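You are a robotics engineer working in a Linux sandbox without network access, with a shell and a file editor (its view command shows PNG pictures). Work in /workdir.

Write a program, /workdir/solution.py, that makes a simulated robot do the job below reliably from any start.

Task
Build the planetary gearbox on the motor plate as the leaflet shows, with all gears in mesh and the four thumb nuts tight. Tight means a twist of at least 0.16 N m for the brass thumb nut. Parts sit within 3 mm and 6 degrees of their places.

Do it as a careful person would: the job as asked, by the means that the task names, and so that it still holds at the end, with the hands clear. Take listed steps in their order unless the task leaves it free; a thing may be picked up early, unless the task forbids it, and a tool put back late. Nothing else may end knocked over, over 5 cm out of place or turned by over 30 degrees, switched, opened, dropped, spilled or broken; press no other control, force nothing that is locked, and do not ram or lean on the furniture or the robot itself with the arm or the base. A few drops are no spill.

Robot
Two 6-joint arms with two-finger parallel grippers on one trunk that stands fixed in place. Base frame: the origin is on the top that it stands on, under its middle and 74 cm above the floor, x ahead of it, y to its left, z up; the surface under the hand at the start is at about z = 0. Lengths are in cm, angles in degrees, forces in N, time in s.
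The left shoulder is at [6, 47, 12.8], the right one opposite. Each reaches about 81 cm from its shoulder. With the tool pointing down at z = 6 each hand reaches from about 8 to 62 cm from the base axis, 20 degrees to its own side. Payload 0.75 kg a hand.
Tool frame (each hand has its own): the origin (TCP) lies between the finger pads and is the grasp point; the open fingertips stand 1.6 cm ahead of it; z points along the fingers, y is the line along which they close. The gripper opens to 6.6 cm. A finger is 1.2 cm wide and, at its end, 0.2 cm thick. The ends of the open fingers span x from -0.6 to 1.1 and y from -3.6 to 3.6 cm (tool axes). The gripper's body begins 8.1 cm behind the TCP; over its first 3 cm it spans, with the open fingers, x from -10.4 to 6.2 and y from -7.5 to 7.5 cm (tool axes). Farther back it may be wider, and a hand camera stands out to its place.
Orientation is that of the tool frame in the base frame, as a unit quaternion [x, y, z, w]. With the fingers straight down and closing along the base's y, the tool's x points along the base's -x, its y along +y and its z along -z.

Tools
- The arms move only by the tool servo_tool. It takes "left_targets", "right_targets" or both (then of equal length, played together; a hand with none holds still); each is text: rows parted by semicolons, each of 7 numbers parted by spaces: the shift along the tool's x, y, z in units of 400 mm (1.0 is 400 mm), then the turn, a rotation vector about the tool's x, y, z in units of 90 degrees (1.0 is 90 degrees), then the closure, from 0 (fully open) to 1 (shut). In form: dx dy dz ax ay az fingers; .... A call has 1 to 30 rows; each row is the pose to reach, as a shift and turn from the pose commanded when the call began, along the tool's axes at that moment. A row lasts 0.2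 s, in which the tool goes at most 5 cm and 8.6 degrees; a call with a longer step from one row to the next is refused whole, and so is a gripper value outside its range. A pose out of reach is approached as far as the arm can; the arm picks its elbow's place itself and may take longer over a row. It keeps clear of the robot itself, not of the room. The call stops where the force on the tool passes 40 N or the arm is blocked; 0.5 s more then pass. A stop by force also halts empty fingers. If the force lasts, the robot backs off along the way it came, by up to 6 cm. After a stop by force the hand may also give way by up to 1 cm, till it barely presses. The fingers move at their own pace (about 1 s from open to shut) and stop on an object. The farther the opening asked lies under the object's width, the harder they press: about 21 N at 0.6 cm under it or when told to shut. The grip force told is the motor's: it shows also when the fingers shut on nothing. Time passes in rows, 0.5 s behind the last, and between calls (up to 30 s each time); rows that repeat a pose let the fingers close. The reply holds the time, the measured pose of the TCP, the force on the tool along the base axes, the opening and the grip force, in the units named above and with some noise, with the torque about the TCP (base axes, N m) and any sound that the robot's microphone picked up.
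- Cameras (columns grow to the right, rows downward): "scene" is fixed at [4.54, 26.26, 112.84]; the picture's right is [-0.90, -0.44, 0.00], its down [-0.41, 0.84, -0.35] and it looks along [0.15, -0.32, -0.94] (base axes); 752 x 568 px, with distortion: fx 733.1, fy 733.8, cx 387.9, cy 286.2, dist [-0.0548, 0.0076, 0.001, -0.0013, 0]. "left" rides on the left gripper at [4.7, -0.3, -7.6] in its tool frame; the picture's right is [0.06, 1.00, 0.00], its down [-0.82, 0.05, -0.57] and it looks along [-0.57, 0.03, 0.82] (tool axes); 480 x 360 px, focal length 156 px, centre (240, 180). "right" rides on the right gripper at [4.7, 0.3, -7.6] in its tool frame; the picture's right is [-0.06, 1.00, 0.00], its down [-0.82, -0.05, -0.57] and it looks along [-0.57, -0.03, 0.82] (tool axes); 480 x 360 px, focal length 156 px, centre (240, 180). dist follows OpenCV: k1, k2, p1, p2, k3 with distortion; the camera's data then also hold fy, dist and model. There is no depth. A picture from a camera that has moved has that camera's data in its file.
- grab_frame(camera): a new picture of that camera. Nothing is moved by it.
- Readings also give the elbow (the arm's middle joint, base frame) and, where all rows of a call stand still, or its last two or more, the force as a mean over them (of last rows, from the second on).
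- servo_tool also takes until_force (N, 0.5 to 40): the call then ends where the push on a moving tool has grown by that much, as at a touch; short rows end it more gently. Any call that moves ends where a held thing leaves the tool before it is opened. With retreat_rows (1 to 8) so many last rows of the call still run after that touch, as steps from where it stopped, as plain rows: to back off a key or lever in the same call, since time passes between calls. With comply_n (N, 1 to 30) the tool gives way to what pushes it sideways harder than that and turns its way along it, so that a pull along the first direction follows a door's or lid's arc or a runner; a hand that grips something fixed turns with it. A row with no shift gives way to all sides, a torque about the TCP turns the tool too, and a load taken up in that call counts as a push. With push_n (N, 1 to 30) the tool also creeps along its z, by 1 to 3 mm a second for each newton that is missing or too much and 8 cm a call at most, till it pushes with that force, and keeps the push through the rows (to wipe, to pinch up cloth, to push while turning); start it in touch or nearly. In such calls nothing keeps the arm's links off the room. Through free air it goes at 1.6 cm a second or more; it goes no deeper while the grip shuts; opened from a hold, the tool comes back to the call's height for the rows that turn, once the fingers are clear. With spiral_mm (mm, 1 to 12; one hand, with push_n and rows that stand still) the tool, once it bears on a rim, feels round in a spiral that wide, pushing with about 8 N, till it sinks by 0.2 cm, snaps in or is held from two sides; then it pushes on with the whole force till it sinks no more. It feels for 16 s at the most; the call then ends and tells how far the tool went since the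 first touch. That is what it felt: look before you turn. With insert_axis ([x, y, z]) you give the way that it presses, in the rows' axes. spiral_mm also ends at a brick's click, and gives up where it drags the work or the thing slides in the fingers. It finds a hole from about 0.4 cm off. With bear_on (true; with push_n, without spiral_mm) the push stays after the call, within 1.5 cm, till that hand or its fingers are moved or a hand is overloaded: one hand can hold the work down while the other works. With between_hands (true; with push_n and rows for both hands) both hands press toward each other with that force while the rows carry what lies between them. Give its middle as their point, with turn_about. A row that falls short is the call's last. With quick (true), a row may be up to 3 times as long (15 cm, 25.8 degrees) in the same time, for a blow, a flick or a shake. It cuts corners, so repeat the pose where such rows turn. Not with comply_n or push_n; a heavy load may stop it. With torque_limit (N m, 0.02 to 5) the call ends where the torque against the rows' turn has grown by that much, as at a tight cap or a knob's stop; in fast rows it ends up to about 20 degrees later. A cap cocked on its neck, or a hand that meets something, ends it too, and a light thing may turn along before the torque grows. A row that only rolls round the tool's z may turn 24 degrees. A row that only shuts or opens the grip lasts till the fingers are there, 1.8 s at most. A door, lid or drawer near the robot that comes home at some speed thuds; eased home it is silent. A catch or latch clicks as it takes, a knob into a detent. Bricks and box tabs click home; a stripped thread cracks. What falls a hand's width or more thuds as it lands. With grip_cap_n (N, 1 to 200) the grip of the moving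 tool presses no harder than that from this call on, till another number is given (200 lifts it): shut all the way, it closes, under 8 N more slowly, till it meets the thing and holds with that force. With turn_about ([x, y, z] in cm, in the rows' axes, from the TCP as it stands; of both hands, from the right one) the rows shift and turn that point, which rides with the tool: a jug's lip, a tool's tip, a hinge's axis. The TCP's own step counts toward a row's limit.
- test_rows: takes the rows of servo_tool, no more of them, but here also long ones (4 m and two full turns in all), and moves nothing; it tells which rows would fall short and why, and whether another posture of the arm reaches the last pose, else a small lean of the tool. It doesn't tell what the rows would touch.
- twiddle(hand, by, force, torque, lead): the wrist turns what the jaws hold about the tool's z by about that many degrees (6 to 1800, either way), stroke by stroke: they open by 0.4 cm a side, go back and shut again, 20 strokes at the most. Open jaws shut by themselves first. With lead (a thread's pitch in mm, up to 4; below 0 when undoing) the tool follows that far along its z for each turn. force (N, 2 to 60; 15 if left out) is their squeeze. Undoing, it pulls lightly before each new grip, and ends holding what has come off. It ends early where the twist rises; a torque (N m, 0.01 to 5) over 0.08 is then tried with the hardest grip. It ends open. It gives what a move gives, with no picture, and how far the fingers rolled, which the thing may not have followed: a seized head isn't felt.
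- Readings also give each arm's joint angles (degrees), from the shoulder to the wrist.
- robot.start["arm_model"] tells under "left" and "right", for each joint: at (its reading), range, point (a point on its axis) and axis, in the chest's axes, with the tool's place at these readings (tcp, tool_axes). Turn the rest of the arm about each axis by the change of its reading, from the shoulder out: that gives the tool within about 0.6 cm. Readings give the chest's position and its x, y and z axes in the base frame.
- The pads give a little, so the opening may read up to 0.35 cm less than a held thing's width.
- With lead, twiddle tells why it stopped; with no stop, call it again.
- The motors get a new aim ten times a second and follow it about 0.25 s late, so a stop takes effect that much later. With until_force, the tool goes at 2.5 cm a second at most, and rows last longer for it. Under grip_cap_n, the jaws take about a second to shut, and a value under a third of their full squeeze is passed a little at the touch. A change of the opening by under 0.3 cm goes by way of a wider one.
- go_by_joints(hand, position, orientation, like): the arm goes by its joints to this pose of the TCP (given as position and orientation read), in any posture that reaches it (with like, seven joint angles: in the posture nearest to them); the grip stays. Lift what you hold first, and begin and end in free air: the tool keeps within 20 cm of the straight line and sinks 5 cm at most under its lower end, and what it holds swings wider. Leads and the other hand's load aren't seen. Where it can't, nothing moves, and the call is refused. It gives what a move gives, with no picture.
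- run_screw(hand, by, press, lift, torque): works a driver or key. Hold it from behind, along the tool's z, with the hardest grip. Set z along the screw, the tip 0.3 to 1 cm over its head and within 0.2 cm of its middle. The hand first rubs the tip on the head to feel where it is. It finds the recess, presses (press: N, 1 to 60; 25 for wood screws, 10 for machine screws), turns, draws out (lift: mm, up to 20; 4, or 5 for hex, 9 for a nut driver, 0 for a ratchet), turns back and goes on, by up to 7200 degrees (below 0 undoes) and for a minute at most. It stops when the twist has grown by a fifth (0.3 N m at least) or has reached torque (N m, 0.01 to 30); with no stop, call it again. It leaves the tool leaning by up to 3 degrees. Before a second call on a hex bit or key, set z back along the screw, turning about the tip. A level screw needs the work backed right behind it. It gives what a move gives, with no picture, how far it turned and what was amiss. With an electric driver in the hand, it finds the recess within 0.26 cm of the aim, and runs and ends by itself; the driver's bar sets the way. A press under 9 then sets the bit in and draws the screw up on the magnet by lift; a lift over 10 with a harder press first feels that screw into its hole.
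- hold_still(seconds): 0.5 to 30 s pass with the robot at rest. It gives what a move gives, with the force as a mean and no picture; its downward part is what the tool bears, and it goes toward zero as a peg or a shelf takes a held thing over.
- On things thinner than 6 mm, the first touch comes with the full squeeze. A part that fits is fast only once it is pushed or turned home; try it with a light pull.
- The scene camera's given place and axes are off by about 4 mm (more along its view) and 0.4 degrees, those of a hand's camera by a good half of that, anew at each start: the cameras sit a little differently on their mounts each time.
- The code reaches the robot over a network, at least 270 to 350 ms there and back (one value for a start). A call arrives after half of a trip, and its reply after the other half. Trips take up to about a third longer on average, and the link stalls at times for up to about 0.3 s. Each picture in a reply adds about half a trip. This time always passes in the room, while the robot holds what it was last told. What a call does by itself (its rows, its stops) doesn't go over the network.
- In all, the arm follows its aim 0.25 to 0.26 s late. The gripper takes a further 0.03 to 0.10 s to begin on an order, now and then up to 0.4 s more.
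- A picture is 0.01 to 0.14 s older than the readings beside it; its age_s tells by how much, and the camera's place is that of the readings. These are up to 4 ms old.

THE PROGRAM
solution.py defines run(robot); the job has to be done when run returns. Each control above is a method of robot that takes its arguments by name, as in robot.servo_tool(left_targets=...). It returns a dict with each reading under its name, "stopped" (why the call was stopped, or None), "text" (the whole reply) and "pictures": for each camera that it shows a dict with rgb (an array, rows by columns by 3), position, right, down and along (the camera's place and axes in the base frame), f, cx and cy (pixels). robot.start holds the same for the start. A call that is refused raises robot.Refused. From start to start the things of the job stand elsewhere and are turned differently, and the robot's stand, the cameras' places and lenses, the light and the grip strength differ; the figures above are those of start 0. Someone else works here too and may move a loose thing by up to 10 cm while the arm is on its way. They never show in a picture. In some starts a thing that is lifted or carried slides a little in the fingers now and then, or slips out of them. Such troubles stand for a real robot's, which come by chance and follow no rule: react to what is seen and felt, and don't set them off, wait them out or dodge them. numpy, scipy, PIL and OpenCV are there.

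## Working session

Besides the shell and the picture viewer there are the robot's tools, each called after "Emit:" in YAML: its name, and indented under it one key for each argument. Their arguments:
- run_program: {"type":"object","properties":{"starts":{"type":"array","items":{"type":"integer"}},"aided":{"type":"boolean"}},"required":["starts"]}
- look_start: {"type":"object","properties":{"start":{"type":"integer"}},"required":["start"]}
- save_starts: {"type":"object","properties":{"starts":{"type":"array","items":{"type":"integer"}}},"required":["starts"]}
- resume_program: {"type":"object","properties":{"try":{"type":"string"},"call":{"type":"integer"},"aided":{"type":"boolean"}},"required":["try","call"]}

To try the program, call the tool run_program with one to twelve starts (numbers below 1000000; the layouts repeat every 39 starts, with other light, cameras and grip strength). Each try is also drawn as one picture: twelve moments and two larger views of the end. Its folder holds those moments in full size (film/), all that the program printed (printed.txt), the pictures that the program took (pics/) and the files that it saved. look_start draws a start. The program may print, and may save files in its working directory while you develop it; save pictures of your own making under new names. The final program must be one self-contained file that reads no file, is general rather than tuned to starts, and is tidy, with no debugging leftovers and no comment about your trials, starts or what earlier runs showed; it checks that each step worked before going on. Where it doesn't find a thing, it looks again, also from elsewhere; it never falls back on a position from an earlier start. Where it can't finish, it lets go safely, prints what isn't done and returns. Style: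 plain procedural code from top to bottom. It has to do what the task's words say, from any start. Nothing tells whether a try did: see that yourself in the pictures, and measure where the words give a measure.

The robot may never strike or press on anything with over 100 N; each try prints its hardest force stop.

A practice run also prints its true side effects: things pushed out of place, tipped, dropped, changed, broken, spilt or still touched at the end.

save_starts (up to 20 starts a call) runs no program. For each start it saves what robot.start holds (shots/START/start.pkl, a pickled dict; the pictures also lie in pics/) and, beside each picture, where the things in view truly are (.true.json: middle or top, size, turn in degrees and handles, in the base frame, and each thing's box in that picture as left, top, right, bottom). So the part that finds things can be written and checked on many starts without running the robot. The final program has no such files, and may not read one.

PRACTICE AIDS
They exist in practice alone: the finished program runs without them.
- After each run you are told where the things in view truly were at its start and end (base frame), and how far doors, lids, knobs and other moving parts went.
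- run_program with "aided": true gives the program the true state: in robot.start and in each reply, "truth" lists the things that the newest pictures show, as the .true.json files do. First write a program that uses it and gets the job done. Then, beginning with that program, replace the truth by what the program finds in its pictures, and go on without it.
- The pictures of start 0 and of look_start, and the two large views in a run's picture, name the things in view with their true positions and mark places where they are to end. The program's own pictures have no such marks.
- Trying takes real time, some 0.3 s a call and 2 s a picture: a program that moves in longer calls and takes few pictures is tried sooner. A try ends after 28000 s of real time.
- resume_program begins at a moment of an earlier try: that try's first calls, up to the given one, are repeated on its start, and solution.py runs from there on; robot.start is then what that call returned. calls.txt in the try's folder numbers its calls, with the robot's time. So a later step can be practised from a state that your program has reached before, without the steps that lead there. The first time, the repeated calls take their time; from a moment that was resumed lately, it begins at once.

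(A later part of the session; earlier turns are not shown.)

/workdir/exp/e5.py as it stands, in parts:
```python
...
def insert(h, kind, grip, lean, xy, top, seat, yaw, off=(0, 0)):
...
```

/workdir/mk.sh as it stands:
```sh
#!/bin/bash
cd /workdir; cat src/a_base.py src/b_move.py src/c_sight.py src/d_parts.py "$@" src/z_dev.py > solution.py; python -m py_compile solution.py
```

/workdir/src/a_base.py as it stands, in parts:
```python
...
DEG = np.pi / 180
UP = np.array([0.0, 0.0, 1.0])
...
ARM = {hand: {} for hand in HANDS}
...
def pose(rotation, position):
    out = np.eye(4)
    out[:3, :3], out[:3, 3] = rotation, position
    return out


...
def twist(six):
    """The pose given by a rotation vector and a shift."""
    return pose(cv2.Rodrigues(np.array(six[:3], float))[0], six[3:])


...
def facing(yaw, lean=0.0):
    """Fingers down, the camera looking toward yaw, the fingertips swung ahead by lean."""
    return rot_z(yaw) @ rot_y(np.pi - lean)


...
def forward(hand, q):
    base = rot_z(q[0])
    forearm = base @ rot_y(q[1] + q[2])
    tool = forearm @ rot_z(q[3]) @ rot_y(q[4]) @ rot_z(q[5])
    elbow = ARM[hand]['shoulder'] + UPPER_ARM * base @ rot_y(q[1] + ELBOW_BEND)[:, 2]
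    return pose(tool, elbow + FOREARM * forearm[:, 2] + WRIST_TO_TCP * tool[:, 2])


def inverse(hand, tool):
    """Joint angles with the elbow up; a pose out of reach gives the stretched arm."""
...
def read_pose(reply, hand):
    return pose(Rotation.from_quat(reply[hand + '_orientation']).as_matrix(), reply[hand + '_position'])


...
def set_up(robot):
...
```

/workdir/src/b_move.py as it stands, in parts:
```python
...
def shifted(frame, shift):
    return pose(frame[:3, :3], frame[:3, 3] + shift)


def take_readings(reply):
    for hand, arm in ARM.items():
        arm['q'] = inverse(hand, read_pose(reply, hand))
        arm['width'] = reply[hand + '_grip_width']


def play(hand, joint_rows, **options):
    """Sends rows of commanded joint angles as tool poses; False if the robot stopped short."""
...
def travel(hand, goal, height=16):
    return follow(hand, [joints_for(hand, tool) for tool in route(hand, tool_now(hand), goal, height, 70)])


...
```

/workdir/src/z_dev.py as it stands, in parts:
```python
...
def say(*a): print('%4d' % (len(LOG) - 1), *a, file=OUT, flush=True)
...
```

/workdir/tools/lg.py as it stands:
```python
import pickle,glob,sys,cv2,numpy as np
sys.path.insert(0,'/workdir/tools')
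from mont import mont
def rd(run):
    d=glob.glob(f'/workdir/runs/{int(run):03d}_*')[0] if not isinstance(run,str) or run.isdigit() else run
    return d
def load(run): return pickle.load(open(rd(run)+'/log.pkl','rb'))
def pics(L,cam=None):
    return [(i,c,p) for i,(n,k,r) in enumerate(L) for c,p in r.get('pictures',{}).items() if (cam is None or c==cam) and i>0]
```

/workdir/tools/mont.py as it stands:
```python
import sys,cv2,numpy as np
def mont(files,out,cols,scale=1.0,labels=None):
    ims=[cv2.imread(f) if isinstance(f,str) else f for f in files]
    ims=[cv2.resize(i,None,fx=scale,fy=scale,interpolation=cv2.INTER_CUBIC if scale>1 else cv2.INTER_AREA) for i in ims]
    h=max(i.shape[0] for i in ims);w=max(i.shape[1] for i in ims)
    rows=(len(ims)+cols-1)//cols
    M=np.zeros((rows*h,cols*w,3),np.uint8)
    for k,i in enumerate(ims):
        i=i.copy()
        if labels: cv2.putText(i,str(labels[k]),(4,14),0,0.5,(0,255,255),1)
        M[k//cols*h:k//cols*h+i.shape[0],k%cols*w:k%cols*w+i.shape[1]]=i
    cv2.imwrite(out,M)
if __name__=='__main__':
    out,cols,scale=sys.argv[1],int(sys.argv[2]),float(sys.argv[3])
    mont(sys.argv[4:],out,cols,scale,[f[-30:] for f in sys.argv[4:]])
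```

```bash
cd /workdir; cat > tools/jl.py <<'E'
import sys;sys.path.insert(0,'tools')
from lg import *
exec(open('src/a_base.py').read()+open('src/b_move.py').read())
np.set_printoptions(precision=2,suppress=True,linewidth=200,formatter={'float':lambda v:'%6.2f'%v})
def jl(run,h,a,b):
    L=load(run);out=[];pc=pq=None
    for i,e in enumerate(L[:b]):
        if e[0]!='servo_tool' or h+'_targets' not in e[1]: continue
        ARM.update(e[3]);row=np.array(e[1][h+'_targets'].split(';')[-1].split(),float)
        c=inverse(h,ARM[h]['command']@twist(np.r_[row[3:6]*90*DEG,row[:3]*40]))/DEG;q=inverse(h,read_pose(e[2],h))/DEG
        if i>=a and pc is not None: print('%3d'%i,'%6.1f'%e[2]['clock'],'%2d'%len(e[1][h+'_targets'].split(';')),'dc',(c-pc)[:5],'dq',(q-pq)[:5],'lag',(q-c)[:5],e[2][h+'_wrist_force'])
        pc,pq=c,q
if __name__=='__main__': jl(sys.argv[1],sys.argv[2],int(sys.argv[3]),int(sys.argv[4]))
E
python tools/jl.py 10 right 0 34
```

```text
  4    9.0 11 dc [  0.27   1.38   3.23  -0.53  -4.52] dq [ -0.03   1.23   3.09  -0.41  -4.57] lag [ -0.04  -0.04  -0.06  -0.44   0.05] [1.6, 1.0, 1.1]
  6   14.4 20 dc [ -0.18   0.31  -0.66  -0.12  -0.30] dq [ -0.01   0.62  -0.73  -0.27  -0.02] lag [  0.13   0.28  -0.13  -0.60   0.33] [-0.9, -1.9, 0.4]
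  8   18.4 12 dc [  0.19 -25.68  41.95   0.31 -37.07] dq [  0.25 -24.58  41.76   0.37 -37.11] lag [  0.19   1.38  -0.31  -0.54   0.29] [3.5, 4.6, 0.6]
 10   21.1  6 dc [ -0.41  23.78 -39.74  -0.08  35.60] dq [ -0.30  22.75 -39.72  -0.19  35.83] lag [  0.30   0.35  -0.29  -0.66   0.52] [-3.9, -5.1, -1.6]
 12   25.3 14 dc [-27.48 -33.75  67.37   0.10 -32.80] dq [-27.71 -34.66  67.51   0.61 -33.32] lag [  0.08  -0.56  -0.16  -0.15   0.00] [0.1, 0.3, 1.1]
 14   28.1  7 dc [  0.48   6.10   3.48  -0.11  -8.35] dq [  0.19   6.14   3.55  -0.08  -8.39] lag [ -0.22  -0.51  -0.09  -0.12  -0.03] [1.1, 0.9, 0.9]
 16   29.9  2 dc [  0.13   0.54  -0.00   0.00  -0.47] dq [  0.12   0.45   0.09  -0.00  -0.54] lag [ -0.23  -0.60  -0.00  -0.13  -0.09] [0.2, -0.4, 0.8]
 17   31.8  3 dc [ -0.00   0.00   0.00  -0.00  -0.00] dq [ -0.07   0.25   0.06   0.15   0.13] lag [ -0.30  -0.35   0.06   0.02   0.04] [-1.9, -0.7, 0.3]
 19   33.9  4 dc [  0.00  -4.10  -2.14   0.11   5.44] dq [  0.13  -2.95  -1.71  -0.09   5.16] lag [ -0.17   0.80   0.49  -0.18  -0.24] [-0.1, -0.1, -2.3]
 21   38.3 15 dc [ 27.98  38.40 -75.78  -0.51  36.83] dq [ 28.44  38.83 -76.40  -0.95  37.22] lag [  0.28   1.23  -0.13  -0.62   0.15] [2.8, 5.7, 1.9]
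 22   39.6  2 dc [ -0.31  -0.64   2.35   0.48  -2.33] dq [ -0.36  -0.10   2.52   0.36  -2.40] lag [  0.23   1.78   0.04  -0.74   0.08] [4.5, 8.4, 1.2]
 24   41.5  2 dc [ -0.05  -0.34  -0.00  -0.00  -0.11] dq [ -0.17  -0.05  -0.02   0.22   0.02] lag [  0.12   2.06   0.02  -0.51   0.21] [0.5, 0.9, -2.4]
 25   42.8  2 dc [ -0.15  -0.27   0.00  -0.00  -0.12] dq [ -0.00  -0.02  -0.66  -0.05   0.45] lag [  0.26   2.31  -0.63  -0.57   0.78] [1.3, 2.6, -1.7]
 26   44.1  2 dc [  0.05   3.01   0.00   0.00  -0.00] dq [ -0.06   0.45   0.37   0.08  -0.49] lag [  0.15  -0.25  -0.26  -0.49   0.29] [-2.0, -1.3, 3.7]
 27   45.3  2 dc [  0.07  -3.00   0.00  -0.00   0.70] dq [  0.03  -0.92   0.04  -0.02   0.30] lag [  0.12   1.83  -0.23  -0.51  -0.11] [2.6, 5.0, 0.3]
 28   46.7  2 dc [  0.04   2.43  -0.00   0.00  -1.05] dq [ -0.02   0.60   0.04   0.06  -0.89] lag [  0.06   0.01  -0.19  -0.45   0.05] [-0.9, -1.7, -0.3]
 29   48.0  2 dc [  0.04  -2.10  -0.00   0.00   0.86] dq [ -0.00   0.35  -1.03  -0.21   1.78] lag [  0.02   2.47  -1.21  -0.66   0.98] [0.0, -0.3, -1.5]
 30   49.2  2 dc [  0.00   2.65   0.00  -0.00   0.89] dq [  0.04   0.25  -0.03  -0.06   0.50] lag [  0.06   0.07  -1.24  -0.72   0.59] [-2.4, -5.6, 5.6]
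 31   50.4  2 dc [ -0.00   0.23   0.00   0.00   0.50] dq [  0.00  -0.05   0.11   0.00  -0.06] lag [  0.07  -0.21  -1.13  -0.72   0.03] [2.6, 5.2, 11.7]
 32   51.7  2 dc [ -0.00   0.15   0.00  -0.00  -0.10] dq [ -0.01  -0.03   0.06  -0.00  -0.03] lag [  0.06  -0.39  -1.07  -0.72   0.10] [0.1, 1.6, 10.9]
 33   52.9  2 dc [ -0.00   0.18   0.00  -0.00  -0.07] dq [  0.00   0.00   0.00   0.00   0.00] lag [  0.06  -0.57  -1.07  -0.72   0.17] [1.6, 3.5, 15.4]
```

```bash
cd /workdir; cat > exp/e6.py <<'E'
def main(robot):
    set_up(robot); h = 'right'
    travel('left', pose(facing(0), [28, 47, 26]), 26)
    T = pose(facing(60 * DEG), [33, -1, 15.5]); q0 = inverse(h, T)
    play(h, [inverse(h, shifted(T, UP * 4))]); play(h, [q0] * 2)
    def rep(tag, c):
        r = robot.last; q = np.array(r[h + '_joint angles'])[[0, 1, 3, 4, 5, 6]]
        say(tag, 't', r['clock'], 'cmd', (c - q0)[[0, 1, 2, 4]] / DEG, 'q', (ARM[h]['q'] - q0)[[0, 1, 2, 4]] / DEG, 'raw', (q - q0 / DEG)[[0, 1, 2, 4]].round(1), 'dz %.2f' % (forward(h, ARM[h]['q'])[2, 3] - 15.5))
    for s in (1, 2, 4, 8):
        take_readings(robot.hold_still(seconds=s)); rep('hold', q0)
    for k, seq in ((1, [-.5, -1, -1.5, -2, -2.5, -3, -3.2, -3.4, -3, -2.5, -2, -1.5, -1, -.5, -.3, -.1, 0]), (0, [.1, .2, .3, .4, .5, .4, .3, .2, .1, 0, -.1, -.2, -.3, 0]), (4, [.2, .4, .6, .8, 1, .8, .6, .4, .2, 0, -.2, -.4, -.6, 0]), (2, [-.3, -.6, -.9, -1.2, -1.5, -1.2, -.9, -.6, -.3, 0])):
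        for a in seq:
            c = q0 + np.eye(6)[k] * a * DEG; play(h, [c] * 2); rep('J%d' % k, c)
            if a == -3.4:
                for s in (1, 2, 4): take_readings(robot.hold_still(seconds=s)); rep('hold', c)
E
./mk.sh exp/e6.py
```

```text
(no output)
```

Emit:
run_program:
  starts: [2]
  aided: true

```text
start 2: the program ran to its end; ended at 102 s after 65 calls; force stops 0; side effects: none; picture: runs/011_start2/film.png
truly, at the start (base frame, cm): sun gear middle [34.2, -29.5, 1.7], turned 80.0 degrees; planet bearing middle [27.5, -16.0, 0.6], turned -174.0 degrees; planet gear middle [10.2, 0.9, 1.2], turned 71.0 degrees; pin spacer middle [32.7, -20.0, 1.3], turned -85.0 degrees; planet bearing middle [21.1, 0.8, 0.6], turned 140.0 degrees; planet gear middle [47.2, -29.8, 1.2], turned -169.0 degrees; pin spacer middle [21.0, -28.7, 1.3], turned -6.0 degrees; planet bearing middle [12.1, -20.8, 0.6], turned 116.0 degrees; planet gear middle [12.2, -10.7, 1.2], turned 61.0 degrees; pin spacer middle [29.7, -35.8, 1.3], turned -178.0 degrees; planet bearing middle [49.1, 6.5, 0.6], turned -75.0 degrees; planet gear middle [42.5, -18.3, 1.2], turned 152.0 degrees; pin spacer middle [14.6, -24.8, 1.3], turned -14.0 degrees; ring gear middle [26.3, 22.9, 1.2], turned -89.0 degrees; cross brace middle [43.5, 16.7, 0.5], turned -178.0 degrees; brass thumb nut middle [59.1, 27.5, 0.9], turned -176.0 degrees
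truly, at the end (base frame, cm): planet bearing middle [27.5, -16.0, 0.6], turned -174.0 degrees; planet gear middle [10.2, 0.9, 1.2], turned 71.0 degrees; pin spacer middle [32.7, -20.0, 1.3], turned -85.0 degrees; planet bearing middle [21.1, 0.8, 0.6], turned 140.0 degrees; planet gear middle [47.2, -29.8, 1.2], turned -169.0 degrees; pin spacer middle [21.0, -28.7, 1.3], turned -6.0 degrees; planet bearing middle [12.1, -20.8, 0.6], turned 116.0 degrees; planet gear middle [12.2, -10.7, 1.2], turned 61.0 degrees; pin spacer middle [29.7, -35.8, 1.3], turned -178.0 degrees; planet bearing middle [49.1, 6.5, 0.6], turned -75.0 degrees; planet gear middle [42.5, -18.3, 1.2], turned 152.0 degrees; pin spacer middle [14.6, -24.8, 1.3], turned -14.0 degrees; ring gear middle [26.3, 22.9, 1.2], turned -89.0 degrees; cross brace middle [43.5, 16.7, 0.5], turned -178.0 degrees; brass thumb nut middle [59.1, 27.5, 0.9], turned -176.0 degrees; brass thumb nut middle [7.5, 17.1, 0.9], turned -121.0 degrees
```

```bash
cd /workdir; cut -c1-200 runs/011_start2/trace.txt | sed 's/  */ /g'
```

```text
 4 hold t 7.2 cmd [0. 0. 0. 0.] q [ 0.11 2.17 -1.27 0.88] raw [ 0.1 2.4 -1.5 0.9] dz -1.36
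 5 hold t 10.2 cmd [0. 0. 0. 0.] q [ 0.12 1.96 -1.01 0.73] raw [ 0.1 2.3 -1.4 0.9] dz -1.30
 6 hold t 14.9 cmd [0. 0. 0. 0.] q [ 0.09 1.83 -0.91 0.6 ] raw [ 0.1 2.1 -1.3 0.9] dz -1.23
 7 hold t 23.8 cmd [0. 0. 0. 0.] q [ 0.03 1.65 -0.94 0.75] raw [ 0. 1.9 -1.2 0.8] dz -1.05
 8 J1 t 25.0 cmd [ 0. -0.5 0. 0. ] q [ 0.07 1.64 -0.98 0.76] raw [ 0. 1.9 -1.2 0.8] dz -1.02
 9 J1 t 26.2 cmd [ 0. -1. 0. 0.] q [ 0.08 0.88 -0.59 0.46] raw [ 0.1 1.2 -1. 0.6] dz -0.51
 10 J1 t 27.4 cmd [ 0. -1.5 0. 0. ] q [ 0.07 0.3 -0.5 0.28] raw [ 0.1 0.5 -0.7 0.4] dz -0.02
 11 J1 t 28.7 cmd [ 0. -2. 0. 0.] q [ 0.08 0.06 -0.81 0.58] raw [ 0.1 0.2 -1. 0.7] dz 0.37
 12 J1 t 29.9 cmd [ 0. -2.5 0. 0. ] q [ 0.07 -0.62 -0.64 0.42] raw [ 0.1 -0.3 -1. 0.6] dz 0.91
 13 J1 t 31.1 cmd [ 0. -3. 0. 0.] q [ 0.05 -1.24 -0.47 0.3 ] raw [ 0.1 -1.1 -0.6 0.3] dz 1.40
 14 J1 t 32.4 cmd [ 0. -3.2 0. 0. ] q [ 0.07 -1.21 -0.61 0.56] raw [ 0.1 -1.1 -0.6 0.5] dz 1.44
 15 J1 t 33.6 cmd [ 0. -3.4 0. 0. ] q [ 0.08 -1.4 -0.56 0.7 ] raw [ 0.1 -1.2 -0.8 0.8] dz 1.59
 16 hold t 35.5 cmd [ 0. -3.4 0. 0. ] q [ 0.06 -1.45 -0.73 0.77] raw [ 0.1 -1.2 -1. 0.9] dz 1.73
 17 hold t 38.3 cmd [ 0. -3.4 0. 0. ] q [ 0.08 -1.45 -0.93 0.87] raw [ 0.1 -1.3 -1.1 0.9] dz 1.83
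 18 hold t 43.1 cmd [ 0. -3.4 0. 0. ] q [ 0.09 -1.62 -0.88 0.74] raw [ 0.1 -1.4 -1.2 0.9] dz 1.97
 19 J1 t 44.4 cmd [ 0. -3. 0. 0.] q [ 0.09 -1.73 -0.27 0.24] raw [ 0.1 -1.4 -0.7 0.4] dz 1.75
 20 J1 t 45.6 cmd [ 0. -2.5 0. 0. ] q [ 0.14 -1.79 -0.07 0.09] raw [ 0.1 -1.5 -0.5 0.4] dz 1.70
 21 J1 t 46.8 cmd [ 0. -2. 0. 0.] q [ 0.09 -1.65 -0.38 0.47] raw [ 0.1 -1.5 -0.6 0.6] dz 1.73
 22 J1 t 48.1 cmd [ 0. -1.5 0. 0. ] q [ 0.12 -1.42 -0.31 0.32] raw [ 0.1 -1.2 -0.6 0.4] dz 1.48
 23 J1 t 49.3 cmd [ 0. -1. 0. 0.] q [ 0.07 -1.32 0.01 -0. ] raw [ 0.1 -1.1 -0.3 0.1] dz 1.22
 24 J1 t 50.6 cmd [ 0. -0.5 0. 0. ] q [ 0.07 -0.72 0.22 -0.15] raw [ 0.1 -0.4 -0.3 0.1] dz 0.55
 25 J1 t 51.8 cmd [ 0. -0.3 0. 0. ] q [ 0.06 -0.34 -0.07 0.12] raw [ 0.1 -0.2 -0.3 0.2] dz 0.35
 26 J1 t 53.1 cmd [ 0. -0.1 0. 0. ] q [ 0.08 -0.22 0.04 0.04] raw [ 0.1 -0. -0.3 0.2] dz 0.18
 27 J1 t 54.4 cmd [0. 0. 0. 0.] q [ 0.08 -0.22 0.09 0. ] raw [ 0.1 0.1 -0.3 0.2] dz 0.16
 28 J0 t 55.6 cmd [0.1 0. 0. 0. ] q [ 0.07 0.07 -0.01 0.07] raw [ 0.1 0.3 -0.3 0.2] dz -0.06
 29 J0 t 56.9 cmd [0.2 0. 0. 0. ] q [ 0.07 0.07 -0.01 0.07] raw [ 0.1 0.3 -0.3 0.2] dz -0.06
 30 J0 t 58.1 cmd [0.3 0. 0. 0. ] q [ 0.14 0.16 -0.12 0.15] raw [ 0.1 0.3 -0.3 0.2] dz -0.08
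 31 J0 t 59.3 cmd [0.4 0. 0. 0. ] q [0.23 0.06 0.05 0.08] raw [ 0.2 0.3 -0.3 0.2] dz -0.08
 32 J0 t 60.5 cmd [0.5 0. 0. 0. ] q [ 0.41 0.15 -0.08 0.11] raw [ 0.4 0.3 -0.3 0.2] dz -0.10
 33 J0 t 61.8 cmd [0.4 0. 0. 0. ] q [ 0.42 0.13 -0. 0.06] raw [ 0.4 0.3 -0.3 0.2] dz -0.12
 34 J0 t 63.0 cmd [0.3 0. 0. 0. ] q [0.42 0.12 0.05 0.01] raw [ 0.4 0.4 -0.3 0.2] dz -0.14
 35 J0 t 64.3 cmd [0.2 0. 0. 0. ] q [ 0.43 0.1 0.1 -0.02] raw [ 0.4 0.4 -0.3 0.2] dz -0.15
 36 J0 t 65.5 cmd [0.1 0. 0. 0. ] q [0.29 0.18 0.01 0.04] raw [ 0.3 0.4 -0.3 0.2] dz -0.17
 37 J0 t 66.8 cmd [0. 0. 0. 0.] q [ 0.24 0.2 -0.04 0.06] raw [ 0.2 0.4 -0.3 0.2] dz -0.17
 38 J0 t 68.0 cmd [-0.1 0. 0. 0. ] q [ 0.03 0.18 -0. 0.04] raw [ 0. 0.4 -0.3 0.2] dz -0.17
 39 J0 t 69.2 cmd [-0.2 0. 0. 0. ] q [-0.05 0.32 -0.23 0.23] raw [ 0. 0.4 -0.4 0.2] dz -0.18
 40 J0 t 70.5 cmd [-0.3 0. 0. 0. ] q [-0.11 0.33 -0.31 0.3 ] raw [-0.1 0.5 -0.4 0.2] dz -0.15
 41 J0 t 71.8 cmd [0. 0. 0. 0.] q [-0.11 0.33 -0.26 0.26] raw [-0.1 0.5 -0.4 0.2] dz -0.17
 42 J4 t 73.0 cmd [0. 0. 0. 0.2] q [-0.11 0.32 -0.23 0.23] raw [-0.1 0.5 -0.3 0.2] dz -0.18
 43 J4 t 74.2 cmd [0. 0. 0. 0.4] q [-0.11 0.15 0.16 0.43] raw [-0.1 0.5 -0.4 0.8] dz -0.22
 44 J4 t 75.5 cmd [0. 0. 0. 0.6] q [-0.09 0.16 0.14 0.44] raw [-0.1 0.5 -0.4 0.8] dz -0.22
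 45 J4 t 76.7 cmd [0. 0. 0. 0.8] q [-0.06 0.4 0.07 0.69] raw [-0.1 0.5 0. 0.6] dz -0.40
 46 J4 t 78.0 cmd [0. 0. 0. 1.] q [-0.05 0.29 0.29 0.58] raw [-0.1 0.5 0. 0.7] dz -0.41
 47 J4 t 79.3 cmd [0. 0. 0. 0.8] q [-0.04 0.24 0.39 0.52] raw [-0.1 0.5 0. 0.7] dz -0.42
 48 J4 t 80.5 cmd [0. 0. 0. 0.6] q [-0.05 0.24 0.19 0.72] raw [-0.1 0.5 -0.2 1. ] dz -0.32
 49 J4 t 81.8 cmd [0. 0. 0. 0.4] q [0.02 0.21 0.19 0.55] raw [ 0. 0.5 -0.2 0.8] dz -0.29
 50 J4 t 83.0 cmd [0. 0. 0. 0.2] q [ 0.04 0.42 -0.3 0.83] raw [ 0. 0.6 -0.4 0.8] dz -0.23
 51 J4 t 84.2 cmd [0. 0. 0. 0.] q [0.04 0.24 0.02 0.28] raw [ 0. 0.6 -0.5 0.6] dz -0.23
 52 J4 t 85.5 cmd [ 0. 0. 0. -0.2] q [ 0.04 0.45 -0.59 0.53] raw [ 0. 0.7 -0.9 0.6] dz -0.11
 53 J4 t 86.7 cmd [ 0. 0. 0. -0.4] q [ 0.03 0.4 -0.18 -0.14] raw [ 0. 0.7 -0.6 0.1] dz -0.28
 54 J4 t 88.0 cmd [ 0. 0. 0. -0.6] q [ 0.08 0.53 -0.41 -0.29] raw [ 0. 0.7 -0.6 -0.2] dz -0.28
 55 J4 t 89.2 cmd [0. 0. 0. 0.] q [-0.02 0.64 -0.57 0.31] raw [ 0. 0.7 -0.6 0.3] dz -0.30
 56 J2 t 90.5 cmd [ 0. 0. -0.3 0. ] q [ 0.02 0.51 -0.73 0.44] raw [ 0. 0.7 -1. 0.5] dz -0.10
 57 J2 t 91.7 cmd [ 0. 0. -0.6 0. ] q [ 0.02 0.54 -0.76 0.44] raw [ 0. 0.7 -1. 0.5] dz -0.11
 58 J2 t 93.0 cmd [ 0. 0. -0.9 0. ] q [ 0.05 0.55 -1.34 0.57] raw [ 0. 0.8 -1.6 0.7] dz 0.19
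 59 J2 t 94.2 cmd [ 0. 0. -1.2 0. ] q [ 0.06 0.76 -2.08 0.53] raw [ 0. 0.9 -2.3 0.6] dz 0.38
 60 J2 t 95.5 cmd [ 0. 0. -1.5 0. ] q [ 0.04 0.82 -2.21 0.75] raw [ 0. 0.9 -2.3 0.8] dz 0.39
 61 J2 t 96.7 cmd [ 0. 0. -1.2 0. ] q [ 0.05 0.8 -1.71 0.43] raw [ 0. 0.9 -1.8 0.4] dz 0.15
 62 J2 t 98.0 cmd [ 0. 0. -0.9 0. ] q [ 0.03 0.61 -1.01 0.07] raw [ 0. 0.9 -1.4 0.3] dz -0.04
 63 J2 t 99.2 cmd [ 0. 0. -0.6 0. ] q [ 0.03 0.73 -1.17 0.37] raw [ 0. 0.9 -1.4 0.4] dz -0.07
 64 J2 t 100.5 cmd [ 0. 0. -0.3 0. ] q [ 0.04 0.59 -0.63 0.07] raw [ 0. 0.9 -1.1 0.3] dz -0.22
 65 J2 t 101.7 cmd [0. 0. 0. 0.] q [ 0.06 0.67 -0.7 0.21] raw [ 0. 0.9 -1. 0.3] dz -0.26
```

```bash
cd /workdir; ls; ls exp src tools runs; cat mk.sh; cat src/a_base.py
```

```text
__pycache__
cal2.pkl
exp
kin.pkl
kin2.pkl
mk.sh
pics
plates.pkl
runs
shots
sight.pkl
solution.py
src
start0
tools
view
exp:
e1.py
e2.py
e3.py
e4.py
e5.py
e6.py

runs:
002_start1
004_start2
005_start2
006_start2
007_start14
007_start16
007_start2
007_start38
008_start2
009_start2
010_start2
011_start2

src:
a_base.py
b_move.py
c_sight.py
d_parts.py
devlib.py
z_dev.py

tools:
fing.py
fing2.py
fit0.py
fr.py
geo.py
jl.py
kin0.py
kin1.py
kin2.py
lg.py
mont.py
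ov.py
plates.py
t1.py
t2.py
t3.py
t4.py
t5.py
t6.py
t7.py
#!/bin/bash
cd /workdir; cat src/a_base.py src/b_move.py src/c_sight.py src/d_parts.py "$@" src/z_dev.py > solution.py; python -m py_compile solution.py
"""Builds the planetary gearbox on the motor plate. Lengths are in cm, angles in radians."""
import cv2
import numpy as np
from scipy.spatial.transform import Rotation

HANDS = ('left', 'right')
DEG = np.pi / 180
UP = np.array([0.0, 0.0, 1.0])

# The arm and its gripper.
UPPER_ARM, FOREARM, WRIST_TO_TCP, ELBOW_BEND = 30.59, 30.0, 19.973, 11.31 * DEG
FULL_OPENING = 6.6
TIP = 1.58
FINGER_EDGES = np.array([[[0.788, 0.117, 1.819], [1.899, 2.462, -3.686]],
                         [[-2.987, 0.795, -6.238], [-0.311, 0.054, 1.041]]])
FINGER_CORNERS = np.array([[0.86, 0.0, 1.6], [-0.15, 0.0, 1.6], [0.86, 0.22, 1.6], [2.0, 2.5, -3.8],
                           [1.9, 0.6, -3.8], [-2.8, 0.7, -5.6], [-2.4, 0.9, -7.0], [-2.4, 2.5, -7.0]])
FINGER_BOSS = np.array([[2.05 + 0.95 * np.cos(a), y, -5.0 + 0.95 * np.sin(a)]
                        for a in np.arange(8) * np.pi / 4 for y in (0.7, 2.6)]
                       + [[x, y, z] for x, z in ((2.0, -6.8), (-2.4, -7.0), (-2.6, -5.6)) for y in (0.8, 2.6)])

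# The motor plate.
PLATE_HALF, PLATE_THICK, PLATE_TOP = 7.46, 0.47, 5.75
ORBIT = 3.75

PARTS = {'sun': {'height': 3.3}, 'bearing': {'height': 1.1}, 'planet': {'height': 2.3}, 'ring': {'height': 2.4},
         'spacer': {'height': 2.6}, 'brace': {'height': 1.0}, 'nut': {'height': 1.7}}

ARM = {hand: {} for hand in HANDS}
JOB = {}


# ---------------------------------------------------------------- geometry

def rot_y(angle):
    c, s = np.cos(angle), np.sin(angle)
    return np.array([[c, 0, s], [0, 1, 0], [-s, 0, c]])


def rot_z(angle):
    c, s = np.cos(angle), np.sin(angle)
    return np.array([[c, -s, 0], [s, c, 0], [0, 0, 1]])


def pose(rotation, position):
    out = np.eye(4)
    out[:3, :3], out[:3, 3] = rotation, position
    return out


def invert(frame):
    return pose(frame[:3, :3].T, -frame[:3, :3].T @ frame[:3, 3])


def apply(frame, points):
    return np.asarray(points, float) @ frame[:3, :3].T + frame[:3, 3]


def twist(six):
    """The pose given by a rotation vector and a shift."""
    return pose(cv2.Rodrigues(np.array(six[:3], float))[0], six[3:])


def untwist(frame):
    m = frame[:3, :3]
    axis = np.array([m[2, 1] - m[1, 2], m[0, 2] - m[2, 0], m[1, 0] - m[0, 1]]) / 2
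    sine = np.sqrt(axis @ axis) + 1e-12
    return np.concatenate([axis * np.arctan2(sine, (m.trace() - 1) / 2) / sine, frame[:3, 3]])


def wrap(angle, period=2 * np.pi):
    return (angle + period / 2) % period - period / 2


def polar(radius, angle, z=0.0):
    return np.stack(np.broadcast_arrays(radius * np.cos(angle), radius * np.sin(angle), z), -1)


def facing(yaw, lean=0.0):
    """Fingers down, the camera looking toward yaw, the fingertips swung ahead by lean."""
    return rot_z(yaw) @ rot_y(np.pi - lean)


def solve(residuals, x, rounds):
    """Gauss-Newton steps; gives the solution and its information matrix."""
    for _ in range(rounds):
        r = residuals(x)
        slopes = np.stack([(residuals(x + step) - r) / 1e-5 for step in np.eye(len(x)) * 1e-5], 1)
        information = slopes.T @ slopes
        x = x - np.linalg.solve(information, slopes.T @ r)
    return x, information


# ---------------------------------------------------------------- the arm's model

def forward(hand, q):
    base = rot_z(q[0])
    forearm = base @ rot_y(q[1] + q[2])
    tool = forearm @ rot_z(q[3]) @ rot_y(q[4]) @ rot_z(q[5])
    elbow = ARM[hand]['shoulder'] + UPPER_ARM * base @ rot_y(q[1] + ELBOW_BEND)[:, 2]
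    return pose(tool, elbow + FOREARM * forearm[:, 2] + WRIST_TO_TCP * tool[:, 2])


def inverse(hand, tool):
    """Joint angles with the elbow up; a pose out of reach gives the stretched arm."""
    wrist = tool[:3, 3] - WRIST_TO_TCP * tool[:3, 2] - ARM[hand]['shoulder']
    span = np.clip(np.linalg.norm(wrist), 1, UPPER_ARM + FOREARM - 1e-6)
    heading, slope = np.arctan2(wrist[1], wrist[0]), np.arctan2(np.hypot(*wrist[:2]), wrist[2])
    upper = slope - np.arccos((UPPER_ARM ** 2 + span ** 2 - FOREARM ** 2) / (2 * UPPER_ARM * span)) - ELBOW_BEND
    fore = slope + np.arccos((FOREARM ** 2 + span ** 2 - UPPER_ARM ** 2) / (2 * FOREARM * span))
    m = (rot_z(heading) @ rot_y(fore)).T @ tool[:3, :3]
    return np.array([heading, upper, fore - upper, np.arctan2(m[1, 2], m[0, 2]),
                     np.arccos(np.clip(m[2, 2], -1, 1)), np.arctan2(m[2, 1], -m[2, 0])])


# An arm's errors: six joint offsets, four sags under weight, the stand's tilt and shift, the camera's seat.
ERROR_SPREAD = np.r_[[2.5 * DEG] * 6, [0.2 * DEG] * 4, [0.3 * DEG] * 2, [0.15] * 2, [0.15 * DEG] * 3, [0.06] * 3]


def joint_errors(q, errors):
    upper, fore = np.sin(q[1] + ELBOW_BEND), np.sin(q[1] + q[2])
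    roll = -fore * np.sin(q[3]) * np.sin(q[4])
    pitch = fore * np.cos(q[3]) * np.cos(q[4]) + np.cos(q[1] + q[2]) * np.sin(q[4])
    return errors[:6] + np.r_[0, errors[6:10] * [upper + 0.6 * fore, fore, roll, pitch], 0]


def stand(hand, errors):
    tilt, shoulder = twist(np.r_[errors[10:12], 0, errors[12:14], 0]), ARM[hand]['shoulder']
    tilt[:3, 3] += shoulder - tilt[:3, :3] @ shoulder
    return tilt


def true_tool(hand, q, errors=None):
    """Where the tool really is when its joints read q."""
    errors = ARM[hand]['errors'] if errors is None else errors
    return stand(hand, errors) @ forward(hand, q + joint_errors(q, errors))


def joints_for(hand, tool):
    """The joint readings at which the tool really has this pose."""
    errors = ARM[hand]['errors']
    q = inverse(hand, invert(stand(hand, errors)) @ tool)
    return q - joint_errors(q - errors[:6], errors)


def camera_mount(hand, errors=None):
    errors = ARM[hand]['errors'] if errors is None else errors
    return ARM[hand]['mount'] @ twist(errors[14:])


def read_pose(reply, hand):
    return pose(Rotation.from_quat(reply[hand + '_orientation']).as_matrix(), reply[hand + '_position'])


def given_camera(picture):
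    axes = np.stack([picture['right'], picture['down'], picture['along']], 1)
    return pose(Rotation.from_matrix(axes).as_matrix(), picture['position'])


def set_up(robot):
    JOB.update(robot=robot, sightings=[], plate=None)
    for hand, arm in ARM.items():
        side = -1 if hand == 'left' else 1
        arm['shoulder'] = np.add(robot.start['arm_model'][hand]['point'][1], robot.start['chest position'])
        arm['errors'] = np.zeros(len(ERROR_SPREAD))
        arm['drawn mount'] = pose(rot_z(side * 3.45 * DEG), 0) @ pose(rot_y(-35 * DEG) @ rot_z(90 * DEG), [4.708, 0, -7.6])
        arm['mount'] = arm['drawn mount']
        arm['command'] = read_pose(robot.start, hand)
        arm['q'] = inverse(hand, arm['command'])
        arm['lag'], arm['closure'], arm['held'] = FRICTION_LAG.copy(), 0.0, None
        arm['width'] = robot.start[hand + '_grip_width']
        arm['camera shift'] = (given_camera(robot.start['pictures'][hand]) - arm['command'] @ arm['mount'])[:3, 3] * [1, 1, 0]
```

```bash
cd /workdir; cat src/b_move.py src/z_dev.py
```

```text
# ---------------------------------------------------------------- moving the arms

# How far friction holds each joint from its command after it has turned down, and up.
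FRICTION_LAG = np.array([[0.15, 1.0, 0.4, 0.1, 0.3, 0.2], [-0.15, -0.3, -0.4, -0.5, -0.3, -0.2]]) * DEG
LONGEST_SPAN = 59.7


def tool_now(hand):
    return true_tool(hand, ARM[hand]['q'])


def shifted(frame, shift):
    return pose(frame[:3, :3], frame[:3, 3] + shift)


def take_readings(reply):
    for hand, arm in ARM.items():
        arm['q'] = inverse(hand, read_pose(reply, hand))
        arm['width'] = reply[hand + '_grip_width']


def play(hand, joint_rows, **options):
    """Sends rows of commanded joint angles as tool poses; False if the robot stopped short."""
    arm = ARM[hand]
    commands = [arm['command']]
    for q in joint_rows:
        start = commands[-1]
        step = untwist(invert(start) @ forward(hand, q))
        count = int(max(np.linalg.norm(step[:3]) / (8.3 * DEG), np.linalg.norm(step[3:]) / 4.8)) + 1
        commands += [start @ twist(step * (k + 1) / count) for k in range(count)]
    for first in range(1, len(commands), 20):
        steps = [untwist(invert(arm['command']) @ command) for command in commands[first:first + 20]]
        rows = ';'.join(' '.join('%.6f' % value for value in (*step[3:] / 40, *step[:3] / (90 * DEG), arm['closure']))
                        for step in steps)
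        reply = JOB['robot'].servo_tool(**{hand + '_targets': rows}, **options)
        take_readings(reply)
        if reply['stopped'] or any('out of reach' in key for key in reply):
            arm['command'] = forward(hand, arm['q'])
            return False
        arm['command'] = commands[first + len(steps) - 1]
    return True


def follow(hand, path, learn=True, rest=1, **options):
    """Takes the joints through these readings, leading each one by what its friction holds back."""
    arm = ARM[hand]
    last, command = arm['q'].copy(), inverse(hand, arm['command'])
    way, rows = np.full(6, -1), []
    for q in path:
        moving = abs(q - last) > 0.012 * DEG
        way = np.where(moving, q > last, way)
        last = np.where(moving, q, last)
        command = np.where(moving, q - arm['lag'][way, range(6)], command)
        rows.append(command)
    done = play(hand, rows + rows[-1:] * rest, **options)
    if done and learn:
        moved = np.flatnonzero(way >= 0)
        lag, usual = (arm['q'] - command)[moved], FRICTION_LAG[way[moved], moved]
        arm['lag'][way[moved], moved] = np.clip(lag, usual - 1.2 * DEG, usual + 1.2 * DEG)
    return done


def glide(hand, goal, step=1.0, **options):
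    """Moves the tool in a straight line to a pose nearby."""
    arm, start = ARM[hand], tool_now(hand)
    way = untwist(invert(start) @ goal)
    count = int(max(np.linalg.norm(way[3:]) / step, np.linalg.norm(way[:3]) / (6 * DEG))) + 1
    return follow(hand, [joints_for(hand, start @ twist(way * (k + 1) / count)) for k in range(count)], **options)


def fine_joints(hand, point):
    """Joint turns per cm of shift of a point of the tool, by the waist, the shoulder and the wrist's pitch alone."""
    q = ARM[hand]['q']
    slopes = np.stack([apply(true_tool(hand, q + np.eye(6)[k] * 1e-4), point) - apply(true_tool(hand, q), point)
                       for k in (0, 1, 4)], 1) / 1e-4
    return np.eye(6)[:, [0, 1, 4]] @ np.linalg.inv(slopes)


def settle(hand, point, goal, within=0.03, tries=6):
    """Brings a point of the tool to a place a few mm away, by small steps checked against the readings."""
    for _ in range(tries):
        miss = goal - apply(tool_now(hand), point)
        if np.hypot(*miss[:2]) < within and abs(miss[2]) < 2 * within:
            return True
        turn = fine_joints(hand, point) @ miss
        turn[abs(turn) * [50, 25, 0, 0, 20, 0] < within / 2] = 0
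        follow(hand, [ARM[hand]['q'] + turn])
    return False


def set_opening(hand, opening):
    arm = ARM[hand]
    arm['closure'] = float(np.clip(1 - opening / FULL_OPENING, 0, 1))
    return play(hand, [inverse(hand, arm['command'])] * 3)


def stance(hand, tool):
    """A pose as heading and distance from the shoulder, height, yaw from that heading, and lean."""
    x, y = tool[:2, 3] - ARM[hand]['shoulder'][:2]
    heading, yaw = np.arctan2(y, x), np.arctan2(-tool[0, 1], tool[1, 1])
    return np.array([heading, np.hypot(x, y), tool[2, 3], wrap(yaw - heading), np.arctan2(-tool[2, 0], -tool[2, 2])])


def stance_pose(hand, values):
    heading, distance, z, yaw, lean = values
    return pose(facing(heading + yaw, lean), ARM[hand]['shoulder'] * [1, 1, 0] + polar(distance, heading, z))


def span(hand, tool):
    """How far the wrist has to be from the shoulder."""
    return np.linalg.norm(tool[:3, 3] - WRIST_TO_TCP * tool[:3, 2] - ARM[hand]['shoulder'])


def route(hand, start, goal, height, farthest):
    """Up to a height, round the shoulder no farther out than given, and down."""
    ends = [stance(hand, start), stance(hand, goal)]
    raised = [np.array([e[0], min(e[1], farthest), max(e[2], height), e[3], e[4]]) for e in ends]
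    corners, path = [ends[0], *raised, ends[1]], []
    for a, b in zip(corners, corners[1:]):
        change = abs(b - a)
        count = int(np.ceil(max(np.hypot(change[0] * max(a[1], b[1]), np.hypot(change[1], change[2])) / 3.5,
                                np.hypot((b - a)[[0, 3]].sum(), change[4]) / (7.5 * DEG))))
        for values in np.linspace(a, b, count + 1)[1:]:
            while span(hand, stance_pose(hand, values)) > LONGEST_SPAN + 0.2 and values[1] > 30:
                values[1] -= 0.1
            path.append(stance_pose(hand, values))
    return path[:-1] + [goal]


def travel(hand, goal, height=16):
    return follow(hand, [joints_for(hand, tool) for tool in route(hand, tool_now(hand), goal, height, 70)])


def look(hand):
    return make_view(hand, JOB['robot'].grab_frame(camera=hand)['pictures'][hand])


import pickle, traceback, time
LOG = []
OUT = open('trace.txt', 'a')
np.set_printoptions(precision=2, suppress=True, linewidth=200)
def say(*a): print('%4d' % (len(LOG) - 1), *a, file=OUT, flush=True)
class Spy:
    def __init__(s, robot): s.r = robot; s.start = robot.start; s.Refused = robot.Refused; s.truth = robot.start.get('truth'); LOG.append(('start', {}, robot.start))
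    def __getattr__(s, name):
        def f(**k):
            r = getattr(s.r, name)(**k)
            LOG.append((name, k, r, {h: {n: (v.copy() if hasattr(v, 'copy') else v) for n, v in ARM[h].items()} for h in HANDS}, JOB.get('plate')))
            if r.get('truth'): s.truth = r['truth']
            if 'clock' in r: s.last = r
            odd = {a: b for a, b in r.items() if not a.startswith(('left_', 'right_', 'chest', 'text', 'truth', 'pictures', 'clock', 'left joints', 'right joints', 'stopped', 'taken', 'stops so'))}
            if r['stopped'] or odd: say('!!', name, r['stopped'], odd)
            return r
        return f
def true_near(name, xy):
    T = [t for t in JOB['robot'].truth if name in t['name']]
    if not T: return None
    t = min(T, key=lambda t: np.hypot(*(np.array(t['centre'][:2]) - xy[:2])))
    return t['centre'], t['yaw'], t['tilt'], t['foot_top_z']
def force(h): return JOB['robot'].last[h + '_wrist_force']
def run(robot):
    try: main(Spy(robot))
    except Exception: say(traceback.format_exc()); print(traceback.format_exc())
    finally: pickle.dump(LOG, open('log.pkl', 'wb'))
```

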